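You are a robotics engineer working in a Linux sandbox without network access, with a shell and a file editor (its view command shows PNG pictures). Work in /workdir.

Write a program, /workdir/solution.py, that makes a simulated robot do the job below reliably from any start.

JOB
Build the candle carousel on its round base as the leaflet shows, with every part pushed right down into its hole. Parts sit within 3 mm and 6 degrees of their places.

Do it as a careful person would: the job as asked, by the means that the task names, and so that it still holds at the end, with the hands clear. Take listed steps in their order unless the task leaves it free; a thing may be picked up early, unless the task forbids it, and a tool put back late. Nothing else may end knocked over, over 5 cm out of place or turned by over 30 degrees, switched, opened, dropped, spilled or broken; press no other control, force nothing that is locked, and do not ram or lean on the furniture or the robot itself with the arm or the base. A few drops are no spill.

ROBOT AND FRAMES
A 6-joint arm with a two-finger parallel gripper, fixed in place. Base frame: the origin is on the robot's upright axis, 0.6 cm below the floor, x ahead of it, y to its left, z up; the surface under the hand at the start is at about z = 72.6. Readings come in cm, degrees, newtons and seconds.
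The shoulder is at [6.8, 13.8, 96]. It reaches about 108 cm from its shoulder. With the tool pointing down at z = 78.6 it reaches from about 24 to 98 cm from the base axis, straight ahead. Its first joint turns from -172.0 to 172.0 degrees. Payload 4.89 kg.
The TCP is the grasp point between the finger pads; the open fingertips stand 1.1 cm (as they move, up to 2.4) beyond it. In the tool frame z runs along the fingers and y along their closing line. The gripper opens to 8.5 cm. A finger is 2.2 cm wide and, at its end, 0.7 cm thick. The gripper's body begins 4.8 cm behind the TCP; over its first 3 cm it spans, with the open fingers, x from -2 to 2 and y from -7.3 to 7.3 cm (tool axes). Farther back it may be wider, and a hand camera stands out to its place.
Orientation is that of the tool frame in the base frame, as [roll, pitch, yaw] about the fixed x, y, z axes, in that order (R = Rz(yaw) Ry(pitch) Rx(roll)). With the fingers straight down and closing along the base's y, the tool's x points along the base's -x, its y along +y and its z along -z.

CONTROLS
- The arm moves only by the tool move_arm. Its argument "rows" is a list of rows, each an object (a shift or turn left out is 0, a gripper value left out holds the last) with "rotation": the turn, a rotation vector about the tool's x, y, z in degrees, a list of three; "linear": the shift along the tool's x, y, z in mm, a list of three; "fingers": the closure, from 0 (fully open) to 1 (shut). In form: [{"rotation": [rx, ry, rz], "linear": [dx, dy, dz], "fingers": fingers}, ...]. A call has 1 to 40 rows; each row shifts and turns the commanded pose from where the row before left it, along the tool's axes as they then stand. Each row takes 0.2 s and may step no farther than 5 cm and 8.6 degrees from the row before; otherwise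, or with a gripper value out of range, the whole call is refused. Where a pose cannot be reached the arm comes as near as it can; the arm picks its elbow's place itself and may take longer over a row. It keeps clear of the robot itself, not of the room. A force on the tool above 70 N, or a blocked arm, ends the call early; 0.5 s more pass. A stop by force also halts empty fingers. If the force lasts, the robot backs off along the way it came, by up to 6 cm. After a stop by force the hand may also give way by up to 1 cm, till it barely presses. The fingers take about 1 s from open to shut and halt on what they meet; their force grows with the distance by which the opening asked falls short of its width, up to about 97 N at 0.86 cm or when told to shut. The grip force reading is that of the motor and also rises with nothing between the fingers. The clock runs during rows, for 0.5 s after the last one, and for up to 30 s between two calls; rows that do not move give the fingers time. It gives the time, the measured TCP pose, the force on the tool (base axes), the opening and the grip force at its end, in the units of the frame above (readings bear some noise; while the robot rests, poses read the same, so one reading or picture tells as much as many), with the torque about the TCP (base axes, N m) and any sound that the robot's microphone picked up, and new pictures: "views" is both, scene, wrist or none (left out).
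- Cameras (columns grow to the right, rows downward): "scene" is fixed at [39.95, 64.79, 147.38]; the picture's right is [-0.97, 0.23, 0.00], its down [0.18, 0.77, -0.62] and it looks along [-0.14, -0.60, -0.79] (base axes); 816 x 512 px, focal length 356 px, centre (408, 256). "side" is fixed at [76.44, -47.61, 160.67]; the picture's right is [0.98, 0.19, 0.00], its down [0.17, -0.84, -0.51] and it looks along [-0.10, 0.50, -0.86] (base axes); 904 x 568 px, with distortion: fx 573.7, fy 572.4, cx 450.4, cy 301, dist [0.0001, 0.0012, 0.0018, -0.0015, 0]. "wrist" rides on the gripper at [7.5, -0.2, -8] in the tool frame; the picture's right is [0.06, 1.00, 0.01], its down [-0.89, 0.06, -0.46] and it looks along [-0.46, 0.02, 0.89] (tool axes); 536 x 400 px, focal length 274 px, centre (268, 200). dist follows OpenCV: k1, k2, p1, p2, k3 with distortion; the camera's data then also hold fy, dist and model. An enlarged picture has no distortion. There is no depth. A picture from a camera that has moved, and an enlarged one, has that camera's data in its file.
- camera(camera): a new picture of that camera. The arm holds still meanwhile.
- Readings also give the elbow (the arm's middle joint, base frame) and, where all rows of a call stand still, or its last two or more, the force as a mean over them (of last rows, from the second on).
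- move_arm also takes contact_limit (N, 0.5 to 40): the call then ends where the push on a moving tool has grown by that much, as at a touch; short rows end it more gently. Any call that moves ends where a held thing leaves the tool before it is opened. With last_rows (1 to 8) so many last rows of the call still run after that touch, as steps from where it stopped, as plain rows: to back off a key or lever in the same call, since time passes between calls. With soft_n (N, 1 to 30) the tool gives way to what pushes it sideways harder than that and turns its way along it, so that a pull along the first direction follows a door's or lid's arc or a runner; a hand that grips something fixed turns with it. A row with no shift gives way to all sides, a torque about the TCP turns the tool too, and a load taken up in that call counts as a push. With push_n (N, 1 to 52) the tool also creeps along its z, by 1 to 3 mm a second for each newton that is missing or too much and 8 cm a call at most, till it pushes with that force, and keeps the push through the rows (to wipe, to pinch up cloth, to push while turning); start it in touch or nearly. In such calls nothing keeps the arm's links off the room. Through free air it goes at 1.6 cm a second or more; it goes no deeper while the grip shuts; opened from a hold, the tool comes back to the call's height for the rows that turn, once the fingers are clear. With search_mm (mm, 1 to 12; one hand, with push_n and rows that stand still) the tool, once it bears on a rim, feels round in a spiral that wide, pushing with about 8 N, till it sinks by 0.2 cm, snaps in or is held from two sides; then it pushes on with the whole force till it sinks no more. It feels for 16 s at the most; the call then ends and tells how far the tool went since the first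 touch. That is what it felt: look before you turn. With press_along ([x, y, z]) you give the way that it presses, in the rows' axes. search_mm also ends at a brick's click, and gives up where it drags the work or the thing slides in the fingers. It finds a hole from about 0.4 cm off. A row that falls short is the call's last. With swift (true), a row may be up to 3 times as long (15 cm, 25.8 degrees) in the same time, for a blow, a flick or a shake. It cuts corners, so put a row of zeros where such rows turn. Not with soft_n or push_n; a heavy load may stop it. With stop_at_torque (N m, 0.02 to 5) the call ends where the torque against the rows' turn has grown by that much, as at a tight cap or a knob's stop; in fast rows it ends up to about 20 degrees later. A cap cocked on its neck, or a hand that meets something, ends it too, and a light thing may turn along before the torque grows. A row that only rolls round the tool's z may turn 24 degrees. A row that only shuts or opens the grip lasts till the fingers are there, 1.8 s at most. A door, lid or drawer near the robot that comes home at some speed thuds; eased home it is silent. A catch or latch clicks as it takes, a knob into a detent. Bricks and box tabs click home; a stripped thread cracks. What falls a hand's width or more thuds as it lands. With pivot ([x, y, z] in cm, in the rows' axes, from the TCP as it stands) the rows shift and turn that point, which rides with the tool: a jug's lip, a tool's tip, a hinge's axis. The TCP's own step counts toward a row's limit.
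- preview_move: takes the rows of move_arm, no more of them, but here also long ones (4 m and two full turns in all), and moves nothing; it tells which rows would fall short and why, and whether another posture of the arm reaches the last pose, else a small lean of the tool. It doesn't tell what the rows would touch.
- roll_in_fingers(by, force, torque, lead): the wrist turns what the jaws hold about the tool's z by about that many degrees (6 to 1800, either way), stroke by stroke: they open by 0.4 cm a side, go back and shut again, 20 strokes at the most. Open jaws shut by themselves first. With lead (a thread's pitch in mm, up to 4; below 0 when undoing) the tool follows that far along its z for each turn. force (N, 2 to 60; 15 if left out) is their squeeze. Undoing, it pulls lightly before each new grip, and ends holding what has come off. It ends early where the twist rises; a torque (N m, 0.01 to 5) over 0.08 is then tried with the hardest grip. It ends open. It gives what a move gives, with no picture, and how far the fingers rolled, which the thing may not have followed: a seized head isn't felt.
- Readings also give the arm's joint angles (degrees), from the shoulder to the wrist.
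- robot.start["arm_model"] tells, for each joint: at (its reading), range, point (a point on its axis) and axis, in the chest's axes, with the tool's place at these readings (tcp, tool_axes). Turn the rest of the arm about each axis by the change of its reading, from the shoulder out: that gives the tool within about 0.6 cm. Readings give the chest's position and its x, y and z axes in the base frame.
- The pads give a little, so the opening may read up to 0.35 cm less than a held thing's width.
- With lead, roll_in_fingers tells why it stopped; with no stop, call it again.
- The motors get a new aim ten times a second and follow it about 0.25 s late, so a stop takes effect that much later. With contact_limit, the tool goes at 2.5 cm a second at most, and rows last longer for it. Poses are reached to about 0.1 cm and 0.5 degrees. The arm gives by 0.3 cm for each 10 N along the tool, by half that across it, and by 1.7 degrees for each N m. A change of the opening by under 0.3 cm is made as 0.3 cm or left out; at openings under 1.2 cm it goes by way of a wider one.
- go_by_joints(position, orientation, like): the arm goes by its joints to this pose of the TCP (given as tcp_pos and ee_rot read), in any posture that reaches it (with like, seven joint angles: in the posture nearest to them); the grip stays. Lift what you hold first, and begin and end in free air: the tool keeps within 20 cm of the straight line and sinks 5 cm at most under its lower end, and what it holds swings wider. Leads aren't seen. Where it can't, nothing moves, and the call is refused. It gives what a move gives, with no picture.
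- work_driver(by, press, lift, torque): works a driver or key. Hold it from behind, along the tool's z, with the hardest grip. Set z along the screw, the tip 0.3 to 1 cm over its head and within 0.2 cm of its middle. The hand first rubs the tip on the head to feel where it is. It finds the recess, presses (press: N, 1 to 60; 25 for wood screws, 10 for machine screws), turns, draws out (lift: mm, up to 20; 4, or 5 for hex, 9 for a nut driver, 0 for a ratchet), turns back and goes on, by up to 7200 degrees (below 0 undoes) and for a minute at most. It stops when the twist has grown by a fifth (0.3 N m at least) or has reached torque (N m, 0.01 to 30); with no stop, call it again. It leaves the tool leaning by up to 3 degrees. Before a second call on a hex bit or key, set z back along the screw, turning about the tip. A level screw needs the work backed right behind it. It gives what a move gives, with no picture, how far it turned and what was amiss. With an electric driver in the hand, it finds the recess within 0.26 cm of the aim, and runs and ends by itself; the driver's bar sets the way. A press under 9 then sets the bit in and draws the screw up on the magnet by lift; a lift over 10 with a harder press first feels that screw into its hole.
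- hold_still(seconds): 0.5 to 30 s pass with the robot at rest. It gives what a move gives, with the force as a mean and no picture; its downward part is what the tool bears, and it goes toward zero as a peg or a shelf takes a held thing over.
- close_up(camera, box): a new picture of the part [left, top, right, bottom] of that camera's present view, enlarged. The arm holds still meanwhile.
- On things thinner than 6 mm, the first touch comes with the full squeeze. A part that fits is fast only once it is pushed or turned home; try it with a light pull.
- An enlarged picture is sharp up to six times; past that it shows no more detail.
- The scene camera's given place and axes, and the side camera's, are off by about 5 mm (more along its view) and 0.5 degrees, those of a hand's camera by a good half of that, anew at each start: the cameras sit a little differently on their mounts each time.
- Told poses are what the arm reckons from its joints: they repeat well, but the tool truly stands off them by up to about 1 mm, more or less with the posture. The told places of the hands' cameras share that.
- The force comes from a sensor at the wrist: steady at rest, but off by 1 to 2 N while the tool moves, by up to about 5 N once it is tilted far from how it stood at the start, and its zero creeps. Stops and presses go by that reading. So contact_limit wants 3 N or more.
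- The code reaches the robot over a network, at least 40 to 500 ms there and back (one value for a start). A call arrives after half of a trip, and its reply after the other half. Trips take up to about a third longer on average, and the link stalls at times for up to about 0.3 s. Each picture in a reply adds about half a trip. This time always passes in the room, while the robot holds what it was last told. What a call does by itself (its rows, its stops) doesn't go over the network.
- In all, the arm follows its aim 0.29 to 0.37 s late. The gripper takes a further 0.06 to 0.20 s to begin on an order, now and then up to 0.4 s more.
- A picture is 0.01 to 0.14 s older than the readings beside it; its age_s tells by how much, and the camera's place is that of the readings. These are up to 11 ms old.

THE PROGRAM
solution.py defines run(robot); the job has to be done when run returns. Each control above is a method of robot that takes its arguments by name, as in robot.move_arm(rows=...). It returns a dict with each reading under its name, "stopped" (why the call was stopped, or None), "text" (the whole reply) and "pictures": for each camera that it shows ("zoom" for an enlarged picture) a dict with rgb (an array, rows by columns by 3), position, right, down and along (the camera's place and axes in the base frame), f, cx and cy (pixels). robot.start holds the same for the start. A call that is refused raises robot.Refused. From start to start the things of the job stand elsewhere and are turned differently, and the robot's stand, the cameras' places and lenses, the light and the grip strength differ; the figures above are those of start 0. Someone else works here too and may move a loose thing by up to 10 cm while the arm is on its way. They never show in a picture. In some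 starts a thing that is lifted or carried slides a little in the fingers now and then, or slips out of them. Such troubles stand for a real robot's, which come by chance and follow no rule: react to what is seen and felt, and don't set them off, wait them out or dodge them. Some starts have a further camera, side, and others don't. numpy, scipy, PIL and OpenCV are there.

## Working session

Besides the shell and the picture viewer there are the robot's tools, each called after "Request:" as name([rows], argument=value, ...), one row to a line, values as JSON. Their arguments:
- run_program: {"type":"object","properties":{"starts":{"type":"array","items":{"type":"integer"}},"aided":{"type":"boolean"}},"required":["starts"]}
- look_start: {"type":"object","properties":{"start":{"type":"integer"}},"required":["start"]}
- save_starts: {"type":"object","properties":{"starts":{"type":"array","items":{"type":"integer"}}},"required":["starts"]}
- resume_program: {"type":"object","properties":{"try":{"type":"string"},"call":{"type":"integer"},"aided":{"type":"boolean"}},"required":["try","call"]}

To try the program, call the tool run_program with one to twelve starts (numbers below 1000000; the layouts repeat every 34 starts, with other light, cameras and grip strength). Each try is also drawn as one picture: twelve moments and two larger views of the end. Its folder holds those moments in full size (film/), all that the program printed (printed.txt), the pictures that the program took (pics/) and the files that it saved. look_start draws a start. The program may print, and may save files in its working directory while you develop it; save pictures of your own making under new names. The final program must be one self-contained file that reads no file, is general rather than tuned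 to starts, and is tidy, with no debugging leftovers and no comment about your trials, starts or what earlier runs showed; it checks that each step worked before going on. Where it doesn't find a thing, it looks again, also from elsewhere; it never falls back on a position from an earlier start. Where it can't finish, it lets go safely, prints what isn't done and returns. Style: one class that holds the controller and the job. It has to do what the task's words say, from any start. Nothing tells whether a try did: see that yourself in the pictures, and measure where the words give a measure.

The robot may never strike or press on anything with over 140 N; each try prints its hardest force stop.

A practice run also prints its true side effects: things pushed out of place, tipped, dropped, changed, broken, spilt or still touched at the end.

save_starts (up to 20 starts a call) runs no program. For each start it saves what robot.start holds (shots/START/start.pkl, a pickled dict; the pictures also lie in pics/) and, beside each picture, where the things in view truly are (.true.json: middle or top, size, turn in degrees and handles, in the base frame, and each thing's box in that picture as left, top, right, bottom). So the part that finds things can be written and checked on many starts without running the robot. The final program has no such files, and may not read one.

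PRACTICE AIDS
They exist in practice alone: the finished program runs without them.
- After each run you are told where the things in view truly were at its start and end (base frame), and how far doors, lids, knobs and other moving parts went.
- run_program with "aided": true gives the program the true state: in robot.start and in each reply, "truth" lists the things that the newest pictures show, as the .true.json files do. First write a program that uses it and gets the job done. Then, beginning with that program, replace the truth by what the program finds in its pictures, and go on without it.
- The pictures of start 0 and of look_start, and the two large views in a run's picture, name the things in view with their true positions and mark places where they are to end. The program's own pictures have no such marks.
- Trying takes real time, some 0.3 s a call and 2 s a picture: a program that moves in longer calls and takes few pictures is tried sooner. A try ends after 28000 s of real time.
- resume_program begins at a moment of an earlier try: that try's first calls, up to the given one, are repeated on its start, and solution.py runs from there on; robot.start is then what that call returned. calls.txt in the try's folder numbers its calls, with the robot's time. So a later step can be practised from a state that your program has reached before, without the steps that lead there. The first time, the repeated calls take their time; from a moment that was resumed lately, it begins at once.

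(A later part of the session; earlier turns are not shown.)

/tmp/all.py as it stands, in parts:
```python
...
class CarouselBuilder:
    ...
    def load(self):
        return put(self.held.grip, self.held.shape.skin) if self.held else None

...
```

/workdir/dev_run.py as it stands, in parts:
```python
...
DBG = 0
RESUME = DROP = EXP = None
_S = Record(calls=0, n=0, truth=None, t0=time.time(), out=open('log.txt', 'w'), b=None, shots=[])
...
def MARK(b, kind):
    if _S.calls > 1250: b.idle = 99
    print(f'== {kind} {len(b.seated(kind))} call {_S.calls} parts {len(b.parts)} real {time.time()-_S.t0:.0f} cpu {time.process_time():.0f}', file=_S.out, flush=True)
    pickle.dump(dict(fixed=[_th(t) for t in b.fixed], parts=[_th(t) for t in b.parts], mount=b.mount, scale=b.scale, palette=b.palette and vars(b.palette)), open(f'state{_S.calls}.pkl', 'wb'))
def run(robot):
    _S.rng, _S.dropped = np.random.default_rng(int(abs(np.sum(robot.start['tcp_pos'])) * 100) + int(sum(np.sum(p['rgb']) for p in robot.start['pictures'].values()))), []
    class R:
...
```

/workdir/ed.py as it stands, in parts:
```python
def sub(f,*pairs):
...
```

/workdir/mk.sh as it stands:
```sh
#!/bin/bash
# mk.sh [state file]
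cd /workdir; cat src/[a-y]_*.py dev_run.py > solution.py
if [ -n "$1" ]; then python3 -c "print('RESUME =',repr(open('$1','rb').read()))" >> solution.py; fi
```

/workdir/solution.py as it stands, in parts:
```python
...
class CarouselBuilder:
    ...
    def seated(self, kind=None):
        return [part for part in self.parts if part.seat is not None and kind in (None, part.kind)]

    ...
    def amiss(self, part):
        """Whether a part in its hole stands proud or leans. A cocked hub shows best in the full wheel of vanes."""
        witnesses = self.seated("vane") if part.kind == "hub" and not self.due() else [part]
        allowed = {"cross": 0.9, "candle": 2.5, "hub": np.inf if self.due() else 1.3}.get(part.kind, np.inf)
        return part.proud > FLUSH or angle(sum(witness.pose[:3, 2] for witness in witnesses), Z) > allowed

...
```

View /tmp/s.png

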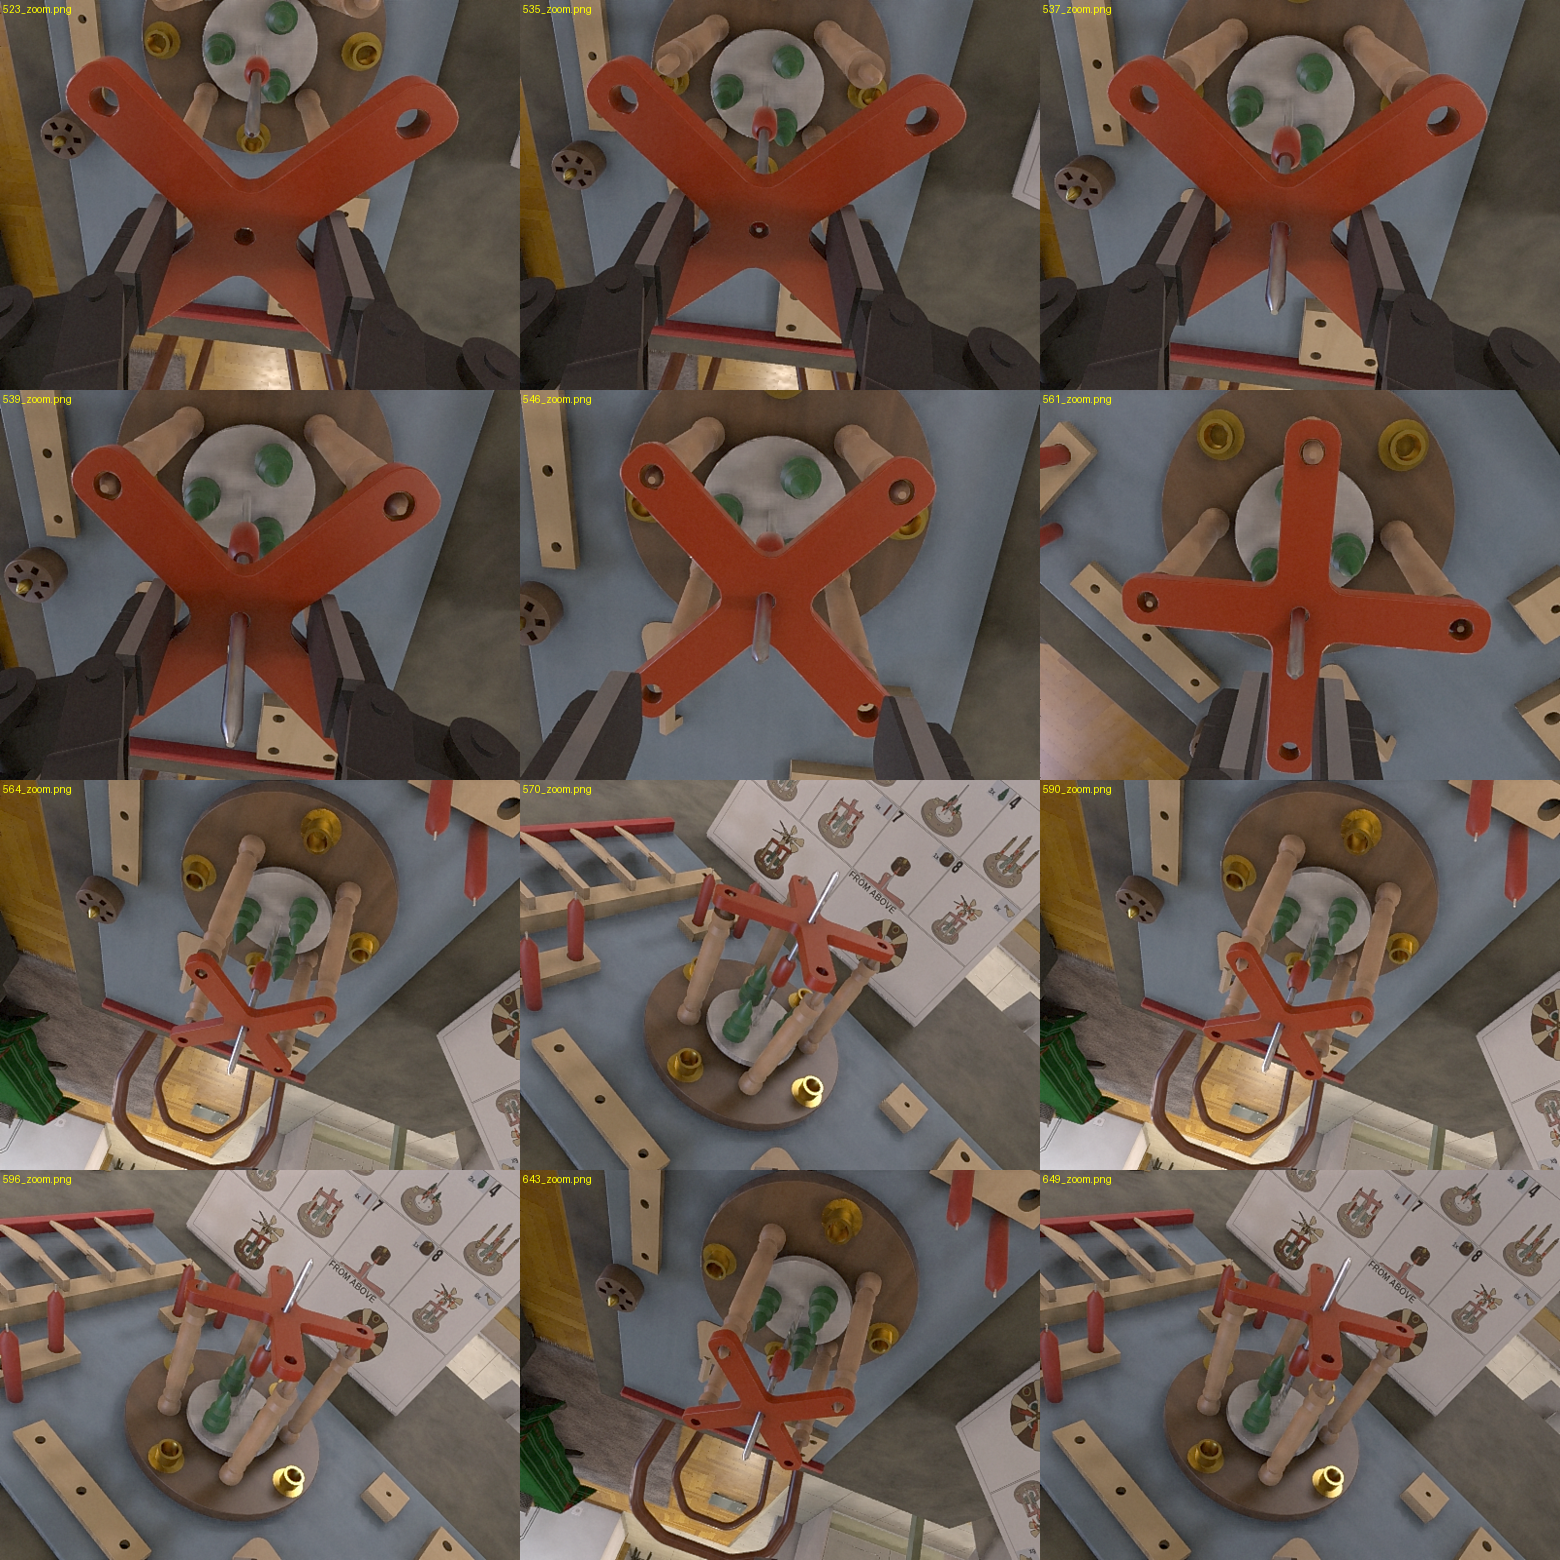

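```bash
cd /workdir; cp solution.py /tmp/final_052.py; for f in lg.py tr.py ev.py ed.py mkfinal.py; do echo "--- $f"; head -40 $f | cut -c1-220; done; ls
```

```text
--- lg.py
import sys,re,glob
def val(l,k):
    m=re.search(k+r'=(\[[^\]]*\]|\S+)',l); 
    if not m: return None
    s=m.group(1)
    return [float(x) for x in s[1:-1].split()] if s[0]=='[' else s
for run in sys.argv[1:]:
  for f in sorted(glob.glob(f'/workdir/runs/{run}/log.txt')):
    print('#',f.split('/')[-2]); cur=''
    for l in open(f):
        l=l.rstrip(); w=l.split()
        if l.startswith('=='):
            if cur: print(cur)
            cur=f'{w[1][:4]}{w[2]} c{w[4]}'
            if w[1]=='None': cur+=' '+' '.join(w[5:])
            continue
        if len(w)<3 or not w[0].isdigit(): continue
        t=w[2]
        if t=='before': cur+=f' #{w[0]} t{float(val(l,"tilt")):.0f} ${float(val(l,"cost")):.1f}'+(f' skew{val(l,"skew")}' if float(val(l,"skew")) else '')
        elif t=='grip':
            if val(l,'slid')=='True': cur+=f' SLID#{w[0]}{val(l,"move")}'
        elif t=='down': cur+=f' d{val(l,"off")[2]:.2f}'
        elif t=='push': cur+=f' p{val(l,"off")[2]:.2f}/{val(l,"force")[2]:.0f}'
        elif t=='seated': cur+=f' s{max(val(l,"support")):.2f}'
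        elif t=='sorted': cur+=f' #{w[0]} SORT n{len(w)-4} '+' '.join(x for x in l.split('proud=')[1].split()[:-1] if abs(float(x[2:]))>0.13)+(' '+w[-1])*(w[-1]!='parts=20')
        elif t=='review' and float(val(l,'support'))<0.38: cur+=f' low:{val(l,"kind")}{val(l,"support")}'
        elif t in('TROUBLE','NOTE','PREVIEW','laid'): cur+=' '+l[:110]
    print(cur)
--- tr.py
from ev import *
run,name,c0,c1=sys.argv[1],sys.argv[2],int(sys.argv[3]),int(sys.argv[4])
last=None
for i in range(len(glob.glob(f'runs/{run}/shot*.pkl'))):
    a=pickle.load(open(f'runs/{run}/shot{i}.pkl','rb'))
    if c0<=a['call']<=c1:
        s=' | '.join(f"{t['centre']} y{t['yaw']:.0f} t{t['tilt']} {t['foot_top_z']}" for t in a['truth'] or [] if any(n in t['name'] for n in name.split(',')))
        if s!=last: print(f's{i} c{a["call"]}',s)
        last=s
--- ev.py
from base import *
def shot(run,i):
    a=pickle.load(open(f'/workdir/runs/{run}/shot{i}.pkl','rb')); p=dict(a['pic']); p['rgb']=cv2.imdecode(p['rgb'],1)
    v=view_of(p,a['mount'],a['tool'],a['gap']); v.truth=a['truth']; v.raw=p; return v
def mk(d):
    t=thing_at(d['kind'],d['pose'],d['scale']); t.seat=d['seat']; return t
def state(run,call=None):
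    fs=sorted(glob.glob(f'/workdir/runs/{run}/state*.pkl'),key=lambda f:int(f.split('state')[-1][:-4]))
    return next(d for d in (pickle.load(open(f,'rb')) for f in fs) if d['palette']) if call is None else pickle.load(open(f'/workdir/runs/{run}/state{call}.pkl','rb'))
def event(run,n):
    e=pickle.load(open(f'/workdir/runs/{run}/ev{n}.pkl','rb')); v=shot(run,e['shot']); v.colours=colours_in(v,Record(**state(run)['palette']))
    return v,[mk(d) for d in e['things']],[mk(d) for d in e['all']],e
if __name__=='__main__':
    ims=[];lab=[]
    for a in sys.argv[1:]:
        if '_' in a: run=a; continue
        if a[0]=='s': ims.append(shot(run,int(a[1:])).raw['rgb']); lab.append(a); continue
        v,th,al,e=event(run,int(a)); ims.append(overlay(v,th,[t for t in al if all(t.kind!=q.kind or apart(t.shape,t.pose,q.pose)>1.5 for q in th)],2)); lab.append(a+e['tag'])
    mont(ims,min(len(ims),3 if len(ims)<7 else 4),labels=lab,size=(536,400) if len(ims)<7 else (402,300))
def builder(run,call=None):
    D=state(run,call); b=CarouselBuilder.__new__(CarouselBuilder)
    b.fixed,b.parts=[mk(d) for d in D['fixed']],[mk(d) for d in D['parts']]
    b.tray,b.mount,b.scale,b.palette=b.fixed[0],D['mount'],D['scale'],Record(**D['palette'])
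    if len(b.fixed) < 4: b.fixed.append(thing_at('base', b.tray.pose, b.scale))
    b.leaflet, b.base = b.fixed[2:]
    b.held=None; b.failures=b.idle=0; b.chance=np.random.default_rng(0); return b
def shots(run,c0,c1,b):
    out=[]
    for i in range(len(glob.glob(f'/workdir/runs/{run}/shot*.pkl'))):
        c=pickle.load(open(f'/workdir/runs/{run}/shot{i}.pkl','rb'))['call']
        if c0<c<=c1:
            v=shot(run,i); v.eye=view_of(v.raw,b.mount).eye; v.colours=colours_in(v,b.palette); v.n=i; out.append(v)
    return out
--- ed.py
def sub(f,*pairs):
    import glob
    f=glob.glob(f'/workdir/src/{f}*')[0] if len(f)<3 else f
    s=open(f).read()
    for a,b in zip(pairs[::2],pairs[1::2]):
        if isinstance(a,tuple):
            i=s.index(a[0]); j=s.index(a[1],i) if a[1] else len(s); s=s[:i]+b+s[j:]
        else:
            assert s.count(a)==1,(s.count(a),a); s=s.replace(a,b)
    open(f,'w').write(s)
--- mkfinal.py
import glob,re,sys
out=[]
for f in sorted(glob.glob('/workdir/src/[a-y]_*.py')):
    out+=[l for l in open(f) if not re.match(r'\s*(LOG\(|MARK\(|DBG and)',l)]
s=''.join(out)+'\n\ndef run(robot):\n    CarouselBuilder(robot).build()\n'
assert not re.search(r'\b(LOG|MARK|DBG|_S)\b',s)
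open(sys.argv[1] if len(sys.argv)>1 else '/workdir/solution.py','w').write(s)
M0.npy
__pycache__
base.py
cal0.py
d1.py
d2.py
d3.py
d4.py
d5.py
dev_run.py
dev_survey.py
dims.py
dry.py
dv.py
e1.py
ed.py
ev.py
h_0.npy
h_34.npy
lay.py
lg.py
lib0.py
lint.py
mk.sh
mkfinal.py
mont.py
pics
q1.py
q10.py
q11.py
q12.py
q13.py
q14.py
q15.py
q16.py
q17.py
q18.py
q19.py
q2.py
q20.py
q21.py
q22.py
q23.py
q24.py
q25.py
q26.py
q27.py
q28.py
q29.py
q3.py
q30.py
q31.py
q32.py
q33.py
q34.py
q35.py
q36.py
q37.py
q38.py
q39.py
q4.py
q40.py
q41.py
q42.py
q43.py
q44.py
q45.py
q46.py
q47.py
q48.py
q49.py
q5.py
q50.py
q51.py
q52.py
q53.py
q6.py
q60.py
q61.py
q62.py
q63.py
q64.py
q65.py
q66.py
q67.py
q7.py
q70.py
q71.py
q72.py
q73.py
q74.py
q75.py
q76.py
q77.py
q78.py
q79.py
q8.py
q80.py
q81.py
q82.py
q83.py
q9.py
runs
sheet.py
shots
solution.py
src
start0
t1.py
t2.py
tools_sum.py
tr.py
trays.pkl
v
```

```bash
cd /workdir; for d in runs/05[01]_*; do echo "## $d $(python3 -c "
import pickle,glob,sys
f=sorted(glob.glob('$d/state*.pkl'),key=lambda p:int(p.split('state')[1][:-4]))[-1]
print(round(pickle.load(open(f,'rb'))['scale'],3))")"; awk '/^== cross/{p=1} /^== candle 1/{p=0} p' $d/log.txt | grep -E "push|down|==" | awk '/^== candle/{c++} c<1' | cut -d' ' -f2- | cut -c1-100; done | head -150
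```

```text
## runs/050_start7005 0.973
cross 0 call 296 parts 20 real 874 cpu 128
c315 down nudge=[0.00 0.00 0.00] off=[0.05 0.01 -1.10] force=[0.77 -0.03 -2.19]
c318 push off=[-0.02 -0.01 4.73] force=[-0.33 0.47 3.11] gap=5.16 squeeze=22.10
c320 push off=[0.02 0.00 2.03] force=[-0.43 0.37 2.91] gap=5.16 squeeze=21.90
c322 push off=[0.06 -0.02 0.13] force=[-1.23 1.27 6.91] gap=5.16 squeeze=21.40
c331 NOTE top=0.82 down=0.06
c338 push off=[0.07 -0.02 0.07] force=[0.45 -0.10 20.35]
## runs/050_start7006 1.001
cross 0 call 336 parts 20 real 960 cpu 132
c355 down nudge=[0.00 0.00 0.00] off=[-0.04 -0.01 -0.26] force=[0.19 -0.04 0.66]
c358 push off=[0.04 0.04 5.09] force=[-0.51 -0.84 12.06] gap=5.24 squeeze=29.20
c360 push off=[0.05 -0.02 2.00] force=[-1.01 -0.24 12.36] gap=5.24 squeeze=29.30
c362 push off=[0.04 0.05 0.23] force=[-0.81 -0.74 16.76] gap=5.24 squeeze=29.40
c371 NOTE top=0.84 down=0.14
c378 push off=[0.11 0.05 0.08] force=[-1.79 0.42 20.55]
c379 push off=[0.11 0.06 0.07] force=[-2.38 0.25 23.61]
## runs/050_start7008 0.978
cross 0 call 298 parts 20 real 900 cpu 146
c317 down nudge=[0.00 0.00 0.00] off=[0.01 0.04 -0.47] force=[-0.18 -0.01 -1.38]
c320 push off=[0.10 0.02 4.81] force=[-0.38 -0.41 5.02] gap=5.16 squeeze=26.30
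c322 push off=[0.01 0.01 2.04] force=[0.82 -0.71 5.12] gap=5.16 squeeze=26.00
c324 push off=[-0.03 -0.02 0.06] force=[1.72 0.79 4.42] gap=5.16 squeeze=25.40
c333 NOTE top=0.87 down=0.02
c340 push off=[0.07 0.01 0.08] force=[-0.76 0.91 20.63]
## runs/050_start7009 0.998
cross 0 call 355 parts 20 real 1006 cpu 148
c374 down nudge=[0.00 0.00 0.00] off=[0.06 0.02 -0.32] force=[-0.14 -0.92 0.79]
c377 push off=[-0.03 0.05 4.74] force=[0.06 -1.12 6.09] gap=5.29 squeeze=22.50
c379 push off=[0.04 -0.08 2.07] force=[0.66 0.08 6.29] gap=5.29 squeeze=22.30
c381 push off=[0.03 -0.01 0.13] force=[0.16 -0.42 8.89] gap=5.29 squeeze=22.20
c390 NOTE top=0.84 down=0.12
c397 push off=[0.03 0.04 0.08] force=[-1.63 -0.35 19.95]
c398 push off=[0.04 0.04 0.08] force=[-2.31 -0.34 24.46]
## runs/050_start7011 0.96
cross 0 call 308 parts 20 real 897 cpu 111
c327 down nudge=[0.00 0.00 0.00] off=[0.07 0.03 -0.32] force=[0.82 -0.44 1.04]
c330 push off=[-0.00 -0.01 5.07] force=[0.12 -1.34 12.44] gap=5.07 squeeze=50.60
c332 push off=[-0.05 -0.04 2.06] force=[0.42 -0.74 12.24] gap=5.07 squeeze=49.90
c334 push off=[0.06 0.01 0.08] force=[-0.58 -0.74 12.74] gap=5.07 squeeze=50.30
c343 NOTE top=0.83 down=0.05
c350 push off=[0.05 0.00 0.09] force=[-3.03 -0.23 20.55]
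## runs/050_start7012 0.928
cross 0 call 307 parts 20 real 888 cpu 125
c326 down nudge=[0.00 0.00 0.00] off=[0.02 -0.02 -0.42] force=[-0.04 -1.19 -1.30]
c329 push off=[0.02 0.06 4.81] force=[0.56 -0.59 5.00] gap=4.99 squeeze=45.30
c331 push off=[0.01 -0.04 1.97] force=[0.66 0.41 5.20] gap=4.99 squeeze=45.30
c333 push off=[-0.04 -0.02 0.06] force=[0.76 -1.09 5.30] gap=4.99 squeeze=45.00
c342 NOTE top=0.93 down=0.06
c349 push off=[0.09 0.06 0.06] force=[-1.72 -0.64 20.99]
## runs/050_start7014 0.942
cross 0 call 299 parts 20 real 885 cpu 153
c318 down nudge=[0.00 0.00 0.00] off=[0.03 0.03 -0.32] force=[-0.20 -0.14 0.83]
c321 push off=[0.09 0.01 4.88] force=[-0.90 -0.14 8.13] gap=5.04 squeeze=48.80
c323 push off=[-0.07 -0.02 2.06] force=[0.10 0.26 8.43] gap=5.04 squeeze=48.40
c325 push off=[0.04 0.03 0.13] force=[-0.90 -0.44 10.63] gap=5.04 squeeze=48.20
c334 NOTE top=0.86 down=0.12
c341 push off=[0.09 0.02 0.15] force=[-1.85 -1.08 20.54]
c342 push off=[0.08 0.02 0.14] force=[-2.24 -1.21 24.43]
c343 push off=[0.12 0.04 0.14] force=[-4.20 -1.50 35.51]
c344 push off=[0.20 0.04 0.14] force=[-5.37 -2.04 49.84]
## runs/050_start7015 0.982
cross 0 call 300 parts 20 real 833 cpu 108
c319 down nudge=[0.00 0.00 0.00] off=[-0.02 0.00 -1.12] force=[0.91 0.23 -1.50]
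c322 push off=[0.09 -0.01 4.69] force=[0.51 0.23 3.00] gap=5.20 squeeze=30.40
c324 push off=[-0.02 -0.03 2.04] force=[0.31 0.83 3.10] gap=5.20 squeeze=30.20
c326 push off=[-0.00 0.04 0.02] force=[0.51 -0.27 5.90] gap=5.20 squeeze=29.80
c335 NOTE top=0.86 down=0.05
c342 push off=[0.06 0.04 0.09] force=[-3.06 -0.46 20.56]
## runs/050_start7016 0.995
cross 0 call 296 parts 20 real 775 cpu 101
c315 down nudge=[0.00 0.00 0.00] off=[0.01 0.03 -0.29] force=[-0.42 -0.31 0.30]
c318 push off=[0.03 -0.06 4.93] force=[-0.62 -0.21 9.50] gap=5.21 squeeze=41.70
c320 push off=[-0.02 -0.03 1.96] force=[-0.52 -1.21 9.50] gap=5.21 squeeze=41.40
c322 push off=[-0.03 0.10 0.15] force=[0.58 -0.41 12.20] gap=5.21 squeeze=40.90
c331 NOTE top=0.85 down=0.13
c338 push off=[0.09 -0.04 0.09] force=[-1.25 1.37 19.34]
## runs/051_start7018 0.945
cross 0 call 305 parts 20 real 795 cpu 81
c326 down nudge=[0.00 0.00 0.00] off=[0.05 0.06 -0.31] force=[-0.33 -0.56 0.56]
c329 push off=[0.02 -0.00 5.05] force=[-1.13 -0.56 11.96] gap=5.07 squeeze=17.70
c331 push off=[-0.01 -0.02 2.02] force=[-0.23 0.44 11.56] gap=5.07 squeeze=17.50
c333 push off=[0.08 -0.01 0.21] force=[-1.73 0.14 15.26] gap=5.07 squeeze=17.60
c342 NOTE top=0.90 down=0.26
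c349 push off=[0.08 0.07 0.10] force=[-1.26 -0.31 19.22]
c350 push off=[0.08 0.06 0.09] force=[-1.69 -0.67 23.49]
## runs/051_start7019 0.942
cross 0 call 304 parts 20 real 835 cpu 96
c323 down nudge=[0.00 0.00 0.00] off=[0.04 -0.02 -0.30] force=[-0.24 -0.45 -0.63]
c326 push off=[0.06 0.03 4.74] force=[-1.04 -0.15 4.67] gap=5.05 squeeze=32.70
c328 push off=[-0.02 0.02 2.01] force=[-0.04 0.25 4.77] gap=5.05 squeeze=32.90
c330 push off=[-0.02 0.00 0.14] force=[-0.04 -0.35 6.87] gap=5.05 squeeze=32.40
c339 NOTE top=0.91 down=0.05
c346 push off=[0.10 0.05 0.05] force=[-2.33 -0.36 20.45]
## runs/051_start7021 0.941
cross 0 call 330 parts 20 real 975 cpu 135
c349 down nudge=[0.00 0.00 0.00] off=[-0.01 -0.00 -0.36] force=[-0.80 -0.28 -0.66]
c352 push off=[0.03 0.04 4.64] force=[-0.60 0.22 3.44] gap=5.04 squeeze=40.10
c354 push off=[-0.04 0.05 2.00] force=[-0.60 0.12 3.54] gap=5.04 squeeze=39.50
c356 push off=[0.02 -0.03 0.10] force=[0.00 1.02 4.64] gap=5.04 squeeze=39.20
c365 NOTE top=0.86 down=0.13
c372 push off=[0.06 -0.02 0.07] force=[-1.97 -1.64 20.37]
## runs/051_start7022 0.98
cross 0 call 304 parts 20 real 792 cpu 86
c323 down nudge=[0.00 0.00 0.00] off=[-0.01 0.04 -0.37] force=[-0.51 0.11 -0.17]
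c326 push off=[0.03 0.04 4.80] force=[-0.71 0.21 6.83] gap=5.15 squeeze=40.50
c328 push off=[-0.01 0.04 1.98] force=[-0.11 0.11 6.13] gap=5.15 squeeze=39.90
c330 push off=[0.02 0.02 0.08] force=[-0.71 0.71 7.83] gap=5.15 squeeze=39.70
c339 NOTE top=0.92 down=0.05
c346 push off=[0.01 0.10 0.06] force=[-1.13 1.18 20.53]
c347 push off=[0.04 0.08 0.06] force=[-0.87 1.24 23.76]
## runs/051_start7024 0.939
cross 0 call 311 parts 20 real 955 cpu 104
c332 down nudge=[0.00 0.00 0.00] off=[-0.04 -0.03 -1.76] force=[0.80 -0.85 2.05]
c335 push off=[0.02 -0.05 4.43] force=[0.90 0.45 -0.55] gap=5.05 squeeze=45.70
c337 push off=[0.01 -0.02 2.09] force=[0.00 -0.45 2.25] gap=5.05 squeeze=45.50
c339 push off=[-0.02 -0.03 0.11] force=[-1.10 -0.25 5.65] gap=5.05 squeeze=45.30
c348 NOTE top=0.81 down=0.04
c355 push off=[0.00 -0.02 0.05] force=[-0.53 1.06 20.32]
## runs/051_start7025 0.929
cross 0 call 314 parts 20 real 834 cpu 87
c333 down nudge=[0.00 0.00 0.00] off=[0.00 -0.02 -1.73] force=[-0.73 0.19 1.94]
c336 push off=[0.04 0.03 1.99] force=[-0.03 -0.91 1.64] gap=5.00 squeeze=32.30
c338 push off=[-0.00 0.01 0.08] force=[0.37 -0.11 2.44] gap=5.00 squeeze=31.50
c347 NOTE top=0.92 down=0.02
c354 push off=[0.07 0.04 0.05] force=[-1.62 1.58 20.66]
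## runs/051_start7026 0.963
cross 0 call 302 parts 20 real 811 cpu 102
c321 down nudge=[0.00 0.00 0.00] off=[0.01 -0.01 -0.31] force=[-0.01 0.27 0.36]
c324 push off=[0.08 -0.00 4.93] force=[-0.41 -0.53 8.46] gap=5.07 squeeze=49.10
c326 push off=[-0.02 0.03 1.97] force=[-0.01 -0.73 9.06] gap=5.07 squeeze=48.50
c328 push off=[0.01 -0.01 0.25] force=[-0.11 0.67 12.86] gap=5.07 squeeze=48.30
c337 NOTE top=0.88 down=0.19
c344 push off=[0.10 0.02 0.06] force=[-0.18 0.22 20.19]
c345 push off=[0.11 0.02 0.06] force=[-0.48 -0.10 23.22]
## runs/051_start7027 0.947
cross 0 call 332 parts 20 real 981 cpu 120
c351 down nudge=[0.00 0.00 0.00] off=[0.01 -0.01 -0.30] force=[0.56 -0.23 0.97]
c354 push off=[0.04 0.01 5.24] force=[-0.44 -0.53 14.27] gap=5.04 squeeze=50.20
c356 push off=[0.01 0.03 1.98] force=[0.26 -0.73 14.37] gap=5.04 squeeze=49.70
c358 push off=[0.00 0.01 0.26] force=[0.36 0.67 18.67] gap=5.08 squeeze=50.50
c367 NOTE top=0.85 down=0.19
c374 push off=[0.07 0.09 0.19] force=[-2.12 -0.78 20.33]
c375 push off=[0.06 0.08 0.14] force=[-2.34 -0.70 23.53]
c376 push off=[-0.00 0.07 0.06] force=[-1.92 -0.67 23.31]
c377 push off=[0.01 0.07 0.06] force=[-2.45 -0.09 23.64]
## runs/051_start7028 0.94
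cross 0 call 366 parts 20 real 1070 cpu 160
c385 down nudge=[0.00 0.00 0.00] off=[0.01 0.04 -1.76] force=[0.16 0.09 2.03]
c388 push off=[-0.09 -0.00 4.40] force=[0.36 0.39 -2.27] gap=5.04 squeeze=30.40
```

```bash
cd /workdir; python3 - <<'E'
from ed import sub
sub('/workdir/dev_run.py','RESUME = DROP = EXP = None','RESUME = DROP = EXP = STOP = None',
"open(f'state{_S.calls}.pkl', 'wb'))\n","open(f'state{_S.calls}.pkl', 'wb'))\n    if kind and STOP and STOP(b, kind): raise KeyError('stop')\n")
E
./mk.sh; cat >> solution.py <<'E'
STOP = lambda b, kind: (kind == 'cross' and b.failures > 0 and not b.unsure) or (kind == 'candle' and not any(p.pushes < 3 and b.amiss(p) for p in b.seated()))
E
```

```text
(no output)
```

Request:
run_program(starts=[8042,8033], aided=true)

```text
start 8042: the program ran to its end; ended at 776 s after 456 calls; force stops 0; side effects: none; picture: runs/054_start8042/film.png
truly, at the start (base frame, cm): carousel turntable middle [73.1, 20.9, 83.9], turned 169.0 degrees; small turned tree middle [29.5, 22.5, 75.8], turned 131.0 degrees; small turned tree middle [47.5, 4.5, 76.7], turned 64.0 degrees; small turned tree middle [43.9, 17.1, 76.7], turned 153.0 degrees; turned pillar middle [75.0, 11.0, 81.9], turned -48.0 degrees; turned pillar middle [79.6, 15.1, 81.9], turned -5.0 degrees; turned pillar middle [78.5, 7.0, 81.9], turned -63.0 degrees; turned pillar middle [83.2, 11.0, 81.9], turned 163.0 degrees; carousel cross middle [61.8, 2.0, 74.2], turned 84.0 degrees; thin candle middle [32.3, 28.6, 77.6], turned -157.0 degrees; thin candle middle [33.6, 32.8, 77.6], turned 23.0 degrees; thin candle middle [48.1, 42.6, 77.6], turned -55.0 degrees; thin candle middle [50.8, 48.3, 77.6], turned 136.0 degrees; vane hub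 middle [49.4, 9.4, 75.8], turned -68.0 degrees; wooden vane middle [24.2, 36.3, 75.9], turned 132.0 degrees; wooden vane middle [28.5, 40.1, 75.9], turned 132.0 degrees
truly, at the end (base frame, cm): carousel turntable middle [54.1, 26.8, 84.4], turned -165.0 degrees; small turned tree middle [51.9, 24.5, 79.0], turned -90.0 degrees; small turned tree middle [53.3, 29.8, 79.0], turned 127.0 degrees; small turned tree middle [57.2, 26.0, 79.0], turned 164.0 degrees; turned pillar middle [47.5, 27.2, 81.9], turned 90.0 degrees; turned pillar middle [53.7, 20.2, 81.9], turned 30.0 degrees; turned pillar middle [54.6, 33.4, 81.9], turned -40.0 degrees; turned pillar middle [60.8, 26.4, 81.9], turned -138.0 degrees; carousel cross middle [54.1, 26.8, 88.5], turned 86.0 degrees; thin candle middle [32.3, 28.6, 77.6], turned -157.0 degrees; thin candle middle [33.6, 32.8, 77.6], turned 23.0 degrees; thin candle middle [48.1, 42.6, 77.6], turned -55.0 degrees; thin candle middle [50.8, 48.3, 77.6], turned 136.0 degrees; vane hub middle [49.4, 9.4, 75.8], turned -68.0 degrees; wooden vane middle [24.2, 36.3, 75.9], turned 132.0 degrees; wooden vane middle [28.5, 40.1, 75.9], turned 132.0 degrees
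the cross slipped out of the fingers
Traceback (most recent call last):
  File "solution.py", line 2119, in run
    EXP(b) if EXP else b.build()
                       ~~~~~~~^^
  File "solution.py", line 2028, in build
    MARK(self, (self.due() + [None])[0])
    ~~~~^^^^^^^^^^^^^^^^^^^^^^^^^^^^^^^^
  File "solution.py", line 2079, in MARK
    if kind and STOP and STOP(b, kind): raise KeyError('stop')
                                        ^^^^^^^^^^^^^^^^^^^^^^
KeyError: 'stop'

start 8033: the program ran to its end; ended at 1056 s after 600 calls; force stops 0; side effects: none; picture: runs/054_start8033/film.png
truly, at the start (base frame, cm): carousel turntable middle [83.2, 32.7, 82.1], turned 104.0 degrees; small turned tree middle [37.2, 59.4, 74.5], turned 13.0 degrees; small turned tree middle [78.3, 43.7, 75.3], turned 146.0 degrees; small turned tree middle [40.2, 35.3, 75.3], turned 88.0 degrees; turned pillar middle [85.9, 23.6, 80.2], turned -123.0 degrees; turned pillar middle [89.8, 27.9, 80.2], turned 146.0 degrees; turned pillar middle [89.6, 20.2, 80.2], turned -173.0 degrees; turned pillar middle [93.5, 24.5, 80.2], turned -172.0 degrees; carousel cross middle [76.4, 12.4, 73.0], turned 168.0 degrees; thin candle middle [45.9, 33.9, 76.2], turned -41.0 degrees; thin candle middle [47.5, 39.8, 76.2], turned 28.0 degrees; thin candle middle [57.5, 50.7, 76.2], turned -142.0 degrees; thin candle middle [62.4, 52.6, 76.2], turned -106.0 degrees; vane hub middle [59.6, 16.6, 74.4], turned -134.0 degrees; wooden vane middle [25.7, 47.3, 73.3], turned 141.0 degrees; wooden vane middle [39.3, 46.4, 74.6], turned 137.0 degrees
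truly, at the end (base frame, cm): carousel turntable middle [64.8, 36.5, 82.6], turned 78.0 degrees; small turned tree middle [67.7, 35.9, 77.4], turned 23.0 degrees; small turned tree middle [63.9, 39.4, 77.5], turned 122.0 degrees; small turned tree middle [62.8, 34.3, 77.5], turned -7.0 degrees; turned pillar middle [71.1, 36.8, 80.2], turned 171.0 degrees; turned pillar middle [64.6, 42.8, 80.2], turned 123.0 degrees; turned pillar middle [65.1, 30.2, 80.2], turned -131.0 degrees; turned pillar middle [58.6, 36.2, 80.2], turned 162.0 degrees; carousel cross middle [64.9, 36.5, 86.5], turned -88.0 degrees; thin candle middle [45.9, 33.9, 76.2], turned -41.0 degrees; thin candle middle [47.5, 39.8, 76.2], turned 28.0 degrees; thin candle middle [57.5, 50.7, 76.2], turned -142.0 degrees; thin candle middle [62.5, 52.6, 76.2], turned -106.0 degrees; vane hub middle [59.6, 16.6, 74.4], turned -134.0 degrees; wooden vane middle [25.7, 47.3, 73.3], turned 140.0 degrees; wooden vane middle [39.3, 46.4, 74.6], turned 137.0 degrees
the cross isn't seen in its hole
Traceback (most recent call last):
  File "solution.py", line 2119, in run
    EXP(b) if EXP else b.build()
                       ~~~~~~~^^
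  File "solution.py", line 2028, in build
    MARK(self, (self.due() + [None])[0])
    ~~~~^^^^^^^^^^^^^^^^^^^^^^^^^^^^^^^^
  File "solution.py", line 2079, in MARK
    if kind and STOP and STOP(b, kind): raise KeyError('stop')
                                        ^^^^^^^^^^^^^^^^^^^^^^
KeyError: 'stop'
```

```bash
cd /workdir; for s in 8042 8033; do echo "## $s"; awk '/^== cross/{p=1} p' runs/054_start$s/log.txt | grep -vE " review | holder |PREVIEW" | cut -c1-150; python3 tr.py 054_start$s cross 280 700; done
```

```text
## 8042
== cross 0 call 304 parts 20 real 636 cpu 92
113 c308 before support=0.72 move=[-0.04 -0.03 0.00] tilt=0.08 cost=1.31 skew=0.00 grip=[0.00 -0.00 2.21] axis=[-0.00 0.00 -1.00]
114 c311 shut error=[-0.01 -0.02 -0.05] gap=-0.03 force=[-0.67 0.45 -0.47] squeeze=16.60
115 c313 grip slid=False support=[0.64 0.64] move=[0.02 -0.02 -0.00] turn=[-0.07 -0.12 -0.19]
116 c315 NOTE stopped=stopped in row 26: the held thing left the tool; the commanded pose is now the measured one
117 c316 TROUBLE what=the cross slipped out of the fingers
== cross 0 call 316 parts 19 real 665 cpu 93
138 c406 sorted proud=tu0.03 tr0.00 tr-0.01 tr0.01 pi0.04 pi0.05 pi0.05 pi0.05 cr4.75 parts=20
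== candle 0 call 406 parts 20 real 793 cpu 133
139 c410 before support=0.62 move=[0.01 -0.01 0.00] tilt=2.15 cost=0.00 skew=0.00 grip=[0.00 0.00 2.21] axis=[-0.00 0.00 -1.00]
140 c413 shut error=[0.01 0.01 -0.05] gap=-0.03 force=[0.24 0.52 -0.32] squeeze=17.00
141 c416 push off=[0.06 0.02 4.78] force=[-1.54 -1.12 6.92] gap=5.19 squeeze=23.40
142 c417 grip slid=False support=[0.62 0.64] move=[0.11 -0.02 0.00] turn=[0.51 -0.15 -0.08]
143 c418 push off=[0.11 0.03 2.79] force=[-1.04 -1.12 22.32] gap=5.16 squeeze=22.40
144 c419 grip slid=True support=[0.08 0.65] move=[-1.28 -0.01 -1.42] turn=[-0.06 0.20 -0.07]
145 c420 ease off=-0.26 force=[0.36 0.28 -0.38]
146 c421 ease off=-0.03 force=[0.06 -0.02 -0.38]
147 c425 NOTE stayed=0.64 lifted=0.25
148 c427 NOTE move=[-0.06 -0.00 -0.00] turn=[-0.09 -0.12 0.02]
149 c428 NOTE top=0.68 down=4.60
150 c435 push off=[0.09 0.01 4.76] force=[-0.39 0.67 31.02]
151 c436 push off=[0.04 0.00 4.00] force=[-0.88 -0.10 43.10]
152 c437 push off=[0.03 0.01 3.17] force=[-0.10 1.18 43.22]
153 c438 push off=[0.01 -0.04 2.42] force=[0.13 1.46 43.49]
154 c439 push off=[0.01 0.00 1.68] force=[0.88 1.05 43.38]
155 c440 push off=[-0.02 0.00 0.95] force=[1.32 1.78 42.97]
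156 c441 push off=[-0.01 -0.01 0.13] force=[0.09 1.71 45.27]
157 c442 push off=[-0.03 -0.03 0.10] force=[-0.99 1.00 51.67]
158 c443 ease off=0.04 force=[1.58 0.41 7.16]
169 c456 sorted proud=tu0.00 tr0.02 tr0.00 tr0.01 pi0.05 pi0.06 pi0.04 pi0.04 cr0.06 parts=20
== candle 0 call 456 parts 20 real 973 cpu 145
Traceback (most recent call last):
  File "solution.py", line 2119, in run
    EXP(b) if EXP else b.build()
                       ~~~~~~~^^
  File "solution.py", line 2028, in build
    MARK(self, (self.due() + [None])[0])
    ~~~~^^^^^^^^^^^^^^^^^^^^^^^^^^^^^^^^
  File "solution.py", line 2079, in MARK
    if kind and STOP and STOP(b, kind): raise KeyError('stop')
                                        ^^^^^^^^^^^^^^^^^^^^^^
KeyError: 'stop'

== None 9 call 456 parts 20 real 973 cpu 145
TRUTH tu0 tr0 tr0 tr0 pi0 pi1 pi0 pi0 cr0 ca0 ca0 ca0 ca0 hu0 va4 va4
s71 c281 [61.8, 2.0, 74.2] y84 t0 [73.7, 74.7]
s79 c313 [61.8, 1.9, 77.2] y84 t0 [76.7, 77.6]
s80 c319 [54.2, 26.8, 93.2] y84 t2 [92.3, 94.1]
s111 c417 [54.3, 26.8, 93.2] y87 t0 [92.7, 93.7]
s112 c419 [54.3, 26.8, 93.2] y86 t1 [92.5, 93.9]
s113 c425 [54.2, 26.8, 93.2] y86 t1 [92.6, 93.8]
s115 c447 [54.1, 26.8, 88.5] y86 t0 [88.0, 89.0]
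## 8033
== cross 0 call 356 parts 20 real 839 cpu 122
142 c357 NOTE top=1.78 down=0.49
143 c365 push off=[0.17 0.11 0.40] force=[-0.26 0.31 22.40]
144 c366 push off=[0.13 0.10 0.39] force=[0.32 0.69 25.35]
145 c367 push off=[0.20 0.11 0.01] force=[0.15 0.83 33.11]
146 c368 push off=[0.21 0.07 0.02] force=[-0.03 0.20 38.06]
147 c369 ease off=0.03 force=[1.06 0.46 10.25]
148 c370 NOTE stopped=stopped in row 4: the held thing left the tool; the commanded pose is now the measured one
158 c383 sorted proud=tu0.01 tr0.01 tr-0.01 tr0.00 pi0.06 pi0.74 pi0.03 pi0.03 parts=20
== cross 0 call 383 parts 20 real 912 cpu 131
159 c384 NOTE top=1.85 down=0.74
160 c391 push off=[0.14 0.09 0.67] force=[-0.56 -0.13 20.13]
161 c392 push off=[0.18 0.10 0.66] force=[-0.77 0.14 25.94]
162 c393 push off=[0.28 0.08 0.58] force=[-0.54 0.52 37.04]
163 c394 push off=[0.25 0.12 0.57] force=[-0.24 0.76 38.63]
164 c395 push off=[0.29 0.13 0.00] force=[-0.84 0.16 44.30]
165 c396 push off=[0.29 0.11 0.00] force=[-1.72 -0.64 51.03]
166 c397 ease off=0.01 force=[1.50 0.18 11.81]
167 c398 NOTE stopped=stopped in row 4: the held thing left the tool; the commanded pose is now the measured one
177 c411 sorted proud=tu0.01 tr-0.01 tr-0.01 tr-0.00 pi0.07 pi0.06 pi0.04 pi0.04 parts=20
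== cross 0 call 411 parts 20 real 1000 cpu 140
178 c415 before support=0.68 move=[0.05 -0.01 0.00] tilt=0.21 cost=1.65 skew=0.00 grip=[0.00 0.00 2.36] axis=[-0.00 -0.00 -1.00]
179 c418 shut error=[0.07 -0.00 0.03] gap=-0.01 force=[0.02 -0.49 -0.19] squeeze=16.80
180 c420 grip slid=False support=[0.62 0.64] move=[0.09 -0.03 -0.00] turn=[-0.09 0.05 -0.24]
181 c423 grip slid=False support=[0.61 0.61] move=[0.02 0.04 -0.00] turn=[-0.05 -0.08 -0.00]
183 c425 grip slid=False support=[0.61 0.61] move=[-0.03 -0.01 0.00] turn=[-0.02 -0.05 -0.07]
185 c430 down nudge=[0.00 0.00 0.00] off=[0.04 -0.01 -0.25] force=[-0.13 0.22 0.85]
186 c433 push off=[0.05 0.03 5.20] force=[-0.13 -0.48 12.95] gap=4.99 squeeze=44.00
187 c434 grip slid=False support=[0.61 0.61] move=[0.00 -0.01 -0.00] turn=[0.01 -0.00 0.02]
188 c435 push off=[-0.00 0.00 1.98] force=[0.77 -0.48 13.25] gap=4.99 squeeze=43.70
189 c436 grip slid=False support=[0.61 0.61] move=[0.01 -0.01 0.00] turn=[0.02 -0.04 0.01]
190 c437 push off=[0.10 0.00 0.70] force=[-0.33 -1.08 27.15] gap=5.04 squeeze=45.10
191 c438 grip slid=True support=[0.29 0.65] move=[-0.15 0.01 -0.05] turn=[-1.80 5.86 1.81]
192 c439 ease off=0.06 force=[2.37 0.32 6.05]
193 c443 NOTE stayed=0.69 lifted=0.26
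194 c445 NOTE move=[-0.04 -0.03 0.00] turn=[0.32 -0.15 0.10]
195 c446 NOTE top=0.87 down=0.85
196 c454 push off=[0.14 0.15 0.97] force=[-1.67 2.19 23.81]
197 c455 push off=[0.17 0.25 0.90] force=[-2.42 3.67 35.50]
198 c456 push off=[0.18 0.24 0.89] force=[-2.56 3.33 38.82]
199 c457 push off=[0.25 0.24 0.82] force=[-3.77 2.00 50.47]
200 c458 NOTE stopped=stopped in row 3: the held thing left the tool; the commanded pose is now the measured one
201 c458 push off=[0.32 0.23 0.97] force=[-3.30 0.43 52.73]
202 c459 ease off=1.79 force=[-0.08 0.01 -0.20]
204 c461 seated support=[0.18] off=[0.08 -0.09 0.09] turn=[-2.71 1.32 0.51]
205 c461 TROUBLE what=the cross isn't seen in its hole
== cross 0 call 461 parts 20 real 1150 cpu 146
227 c527 sorted proud=tu0.06 cr0.87 tr-0.02 tr-0.01 tr-0.00 pi0.08 pi0.09 pi0.08 pi0.07 parts=20
== candle 0 call 527 parts 20 real 1245 cpu 187
228 c528 NOTE top=1.33 down=0.86
229 c535 push off=[0.23 -0.03 0.95] force=[-1.63 -3.62 35.52]
230 c536 push off=[0.26 -0.01 0.96] force=[-2.91 -3.92 49.72]
231 c537 push off=[0.28 0.02 0.96] force=[-2.78 -4.16 52.14]
232 c538 ease off=0.00 force=[2.24 -0.05 13.41]
243 c551 sorted proud=tu0.04 cr0.86 tr-0.01 tr-0.01 tr0.00 pi0.03 pi0.07 pi0.06 pi0.05 parts=20
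== candle 0 call 551 parts 20 real 1328 cpu 197
244 c552 NOTE top=0.76 down=1.56
245 c559 push off=[0.17 -0.00 1.60] force=[-0.45 -0.63 33.80]
246 c560 push off=[0.01 0.02 1.59] force=[1.46 0.19 39.23]
247 c561 push off=[0.01 0.02 1.59] force=[0.50 0.80 51.73]
248 c562 push off=[0.05 0.01 1.59] force=[0.15 0.07 52.08]
249 c563 ease off=0.03 force=[2.66 0.33 16.44]
250 c564 NOTE stopped=stopped in row 4: the held thing left the tool; the commanded pose is now the measured one
261 c577 sorted proud=tu0.03 cr0.85 tr-0.01 tr-0.02 tr-0.00 pi0.04 pi0.06 pi0.06 pi0.05 parts=20
== candle 0 call 577 parts 20 real 1412 cpu 206
262 c578 NOTE top=1.03 down=0.85
263 c585 push off=[0.12 0.10 0.09] force=[-2.77 -0.58 29.65]
264 c586 push off=[0.13 0.10 0.09] force=[-4.14 -0.74 39.40]
265 c587 ease off=-0.02 force=[0.20 1.33 8.02]
276 c600 sorted proud=tu0.01 cr0.06 tr-0.01 tr-0.00 tr0.00 pi0.03 pi0.07 pi0.04 pi0.03 parts=20
== candle 0 call 600 parts 20 real 1483 cpu 215
Traceback (most recent call last):
  File "solution.py", line 2119, in run
    EXP(b) if EXP else b.build()
                       ~~~~~~~^^
  File "solution.py", line 2028, in build
    MARK(self, (self.due() + [None])[0])
    ~~~~^^^^^^^^^^^^^^^^^^^^^^^^^^^^^^^^
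  File "solution.py", line 2079, in MARK
    if kind and STOP and STOP(b, kind): raise KeyError('stop')
                                        ^^^^^^^^^^^^^^^^^^^^^^
KeyError: 'stop'

== None 9 call 600 parts 20 real 1483 cpu 215
TRUTH tu0 tr0 tr0 tr0 pi0 pi0 pi0 pi1 cr0 ca0 ca0 ca0 ca0 hu0 va36 va4
s68 c282 [76.4, 12.4, 73.0] y168 t0 [72.5, 73.4]
s94 c420 [76.5, 12.4, 75.9] y168 t0 [75.5, 76.4]
s95 c423 [64.7, 36.5, 94.9] y-87 t0 [94.3, 95.4]
s96 c425 [66.9, 34.4, 93.1] y-88 t0 [92.6, 93.7]
s97 c426 [66.9, 34.4, 93.1] y-88 t0 [92.6, 93.6]
s98 c434 [64.8, 36.5, 91.6] y-88 t0 [91.1, 92.1]
s99 c436 [64.8, 36.5, 88.4] y-88 t0 [87.8, 88.9]
s100 c438 [64.9, 36.6, 87.3] y-88 t7 [85.8, 88.8]
s101 c443 [64.8, 36.5, 87.3] y-88 t6 [85.8, 88.8]
s103 c461 [65.1, 36.4, 87.3] y-88 t7 [85.9, 88.7]
s126 c542 [64.9, 36.4, 87.3] y-88 t7 [86.0, 88.6]
s130 c568 [64.9, 36.5, 87.3] y-87 t4 [86.1, 88.4]
s134 c591 [64.9, 36.5, 86.5] y-88 t0 [86.0, 87.0]
```

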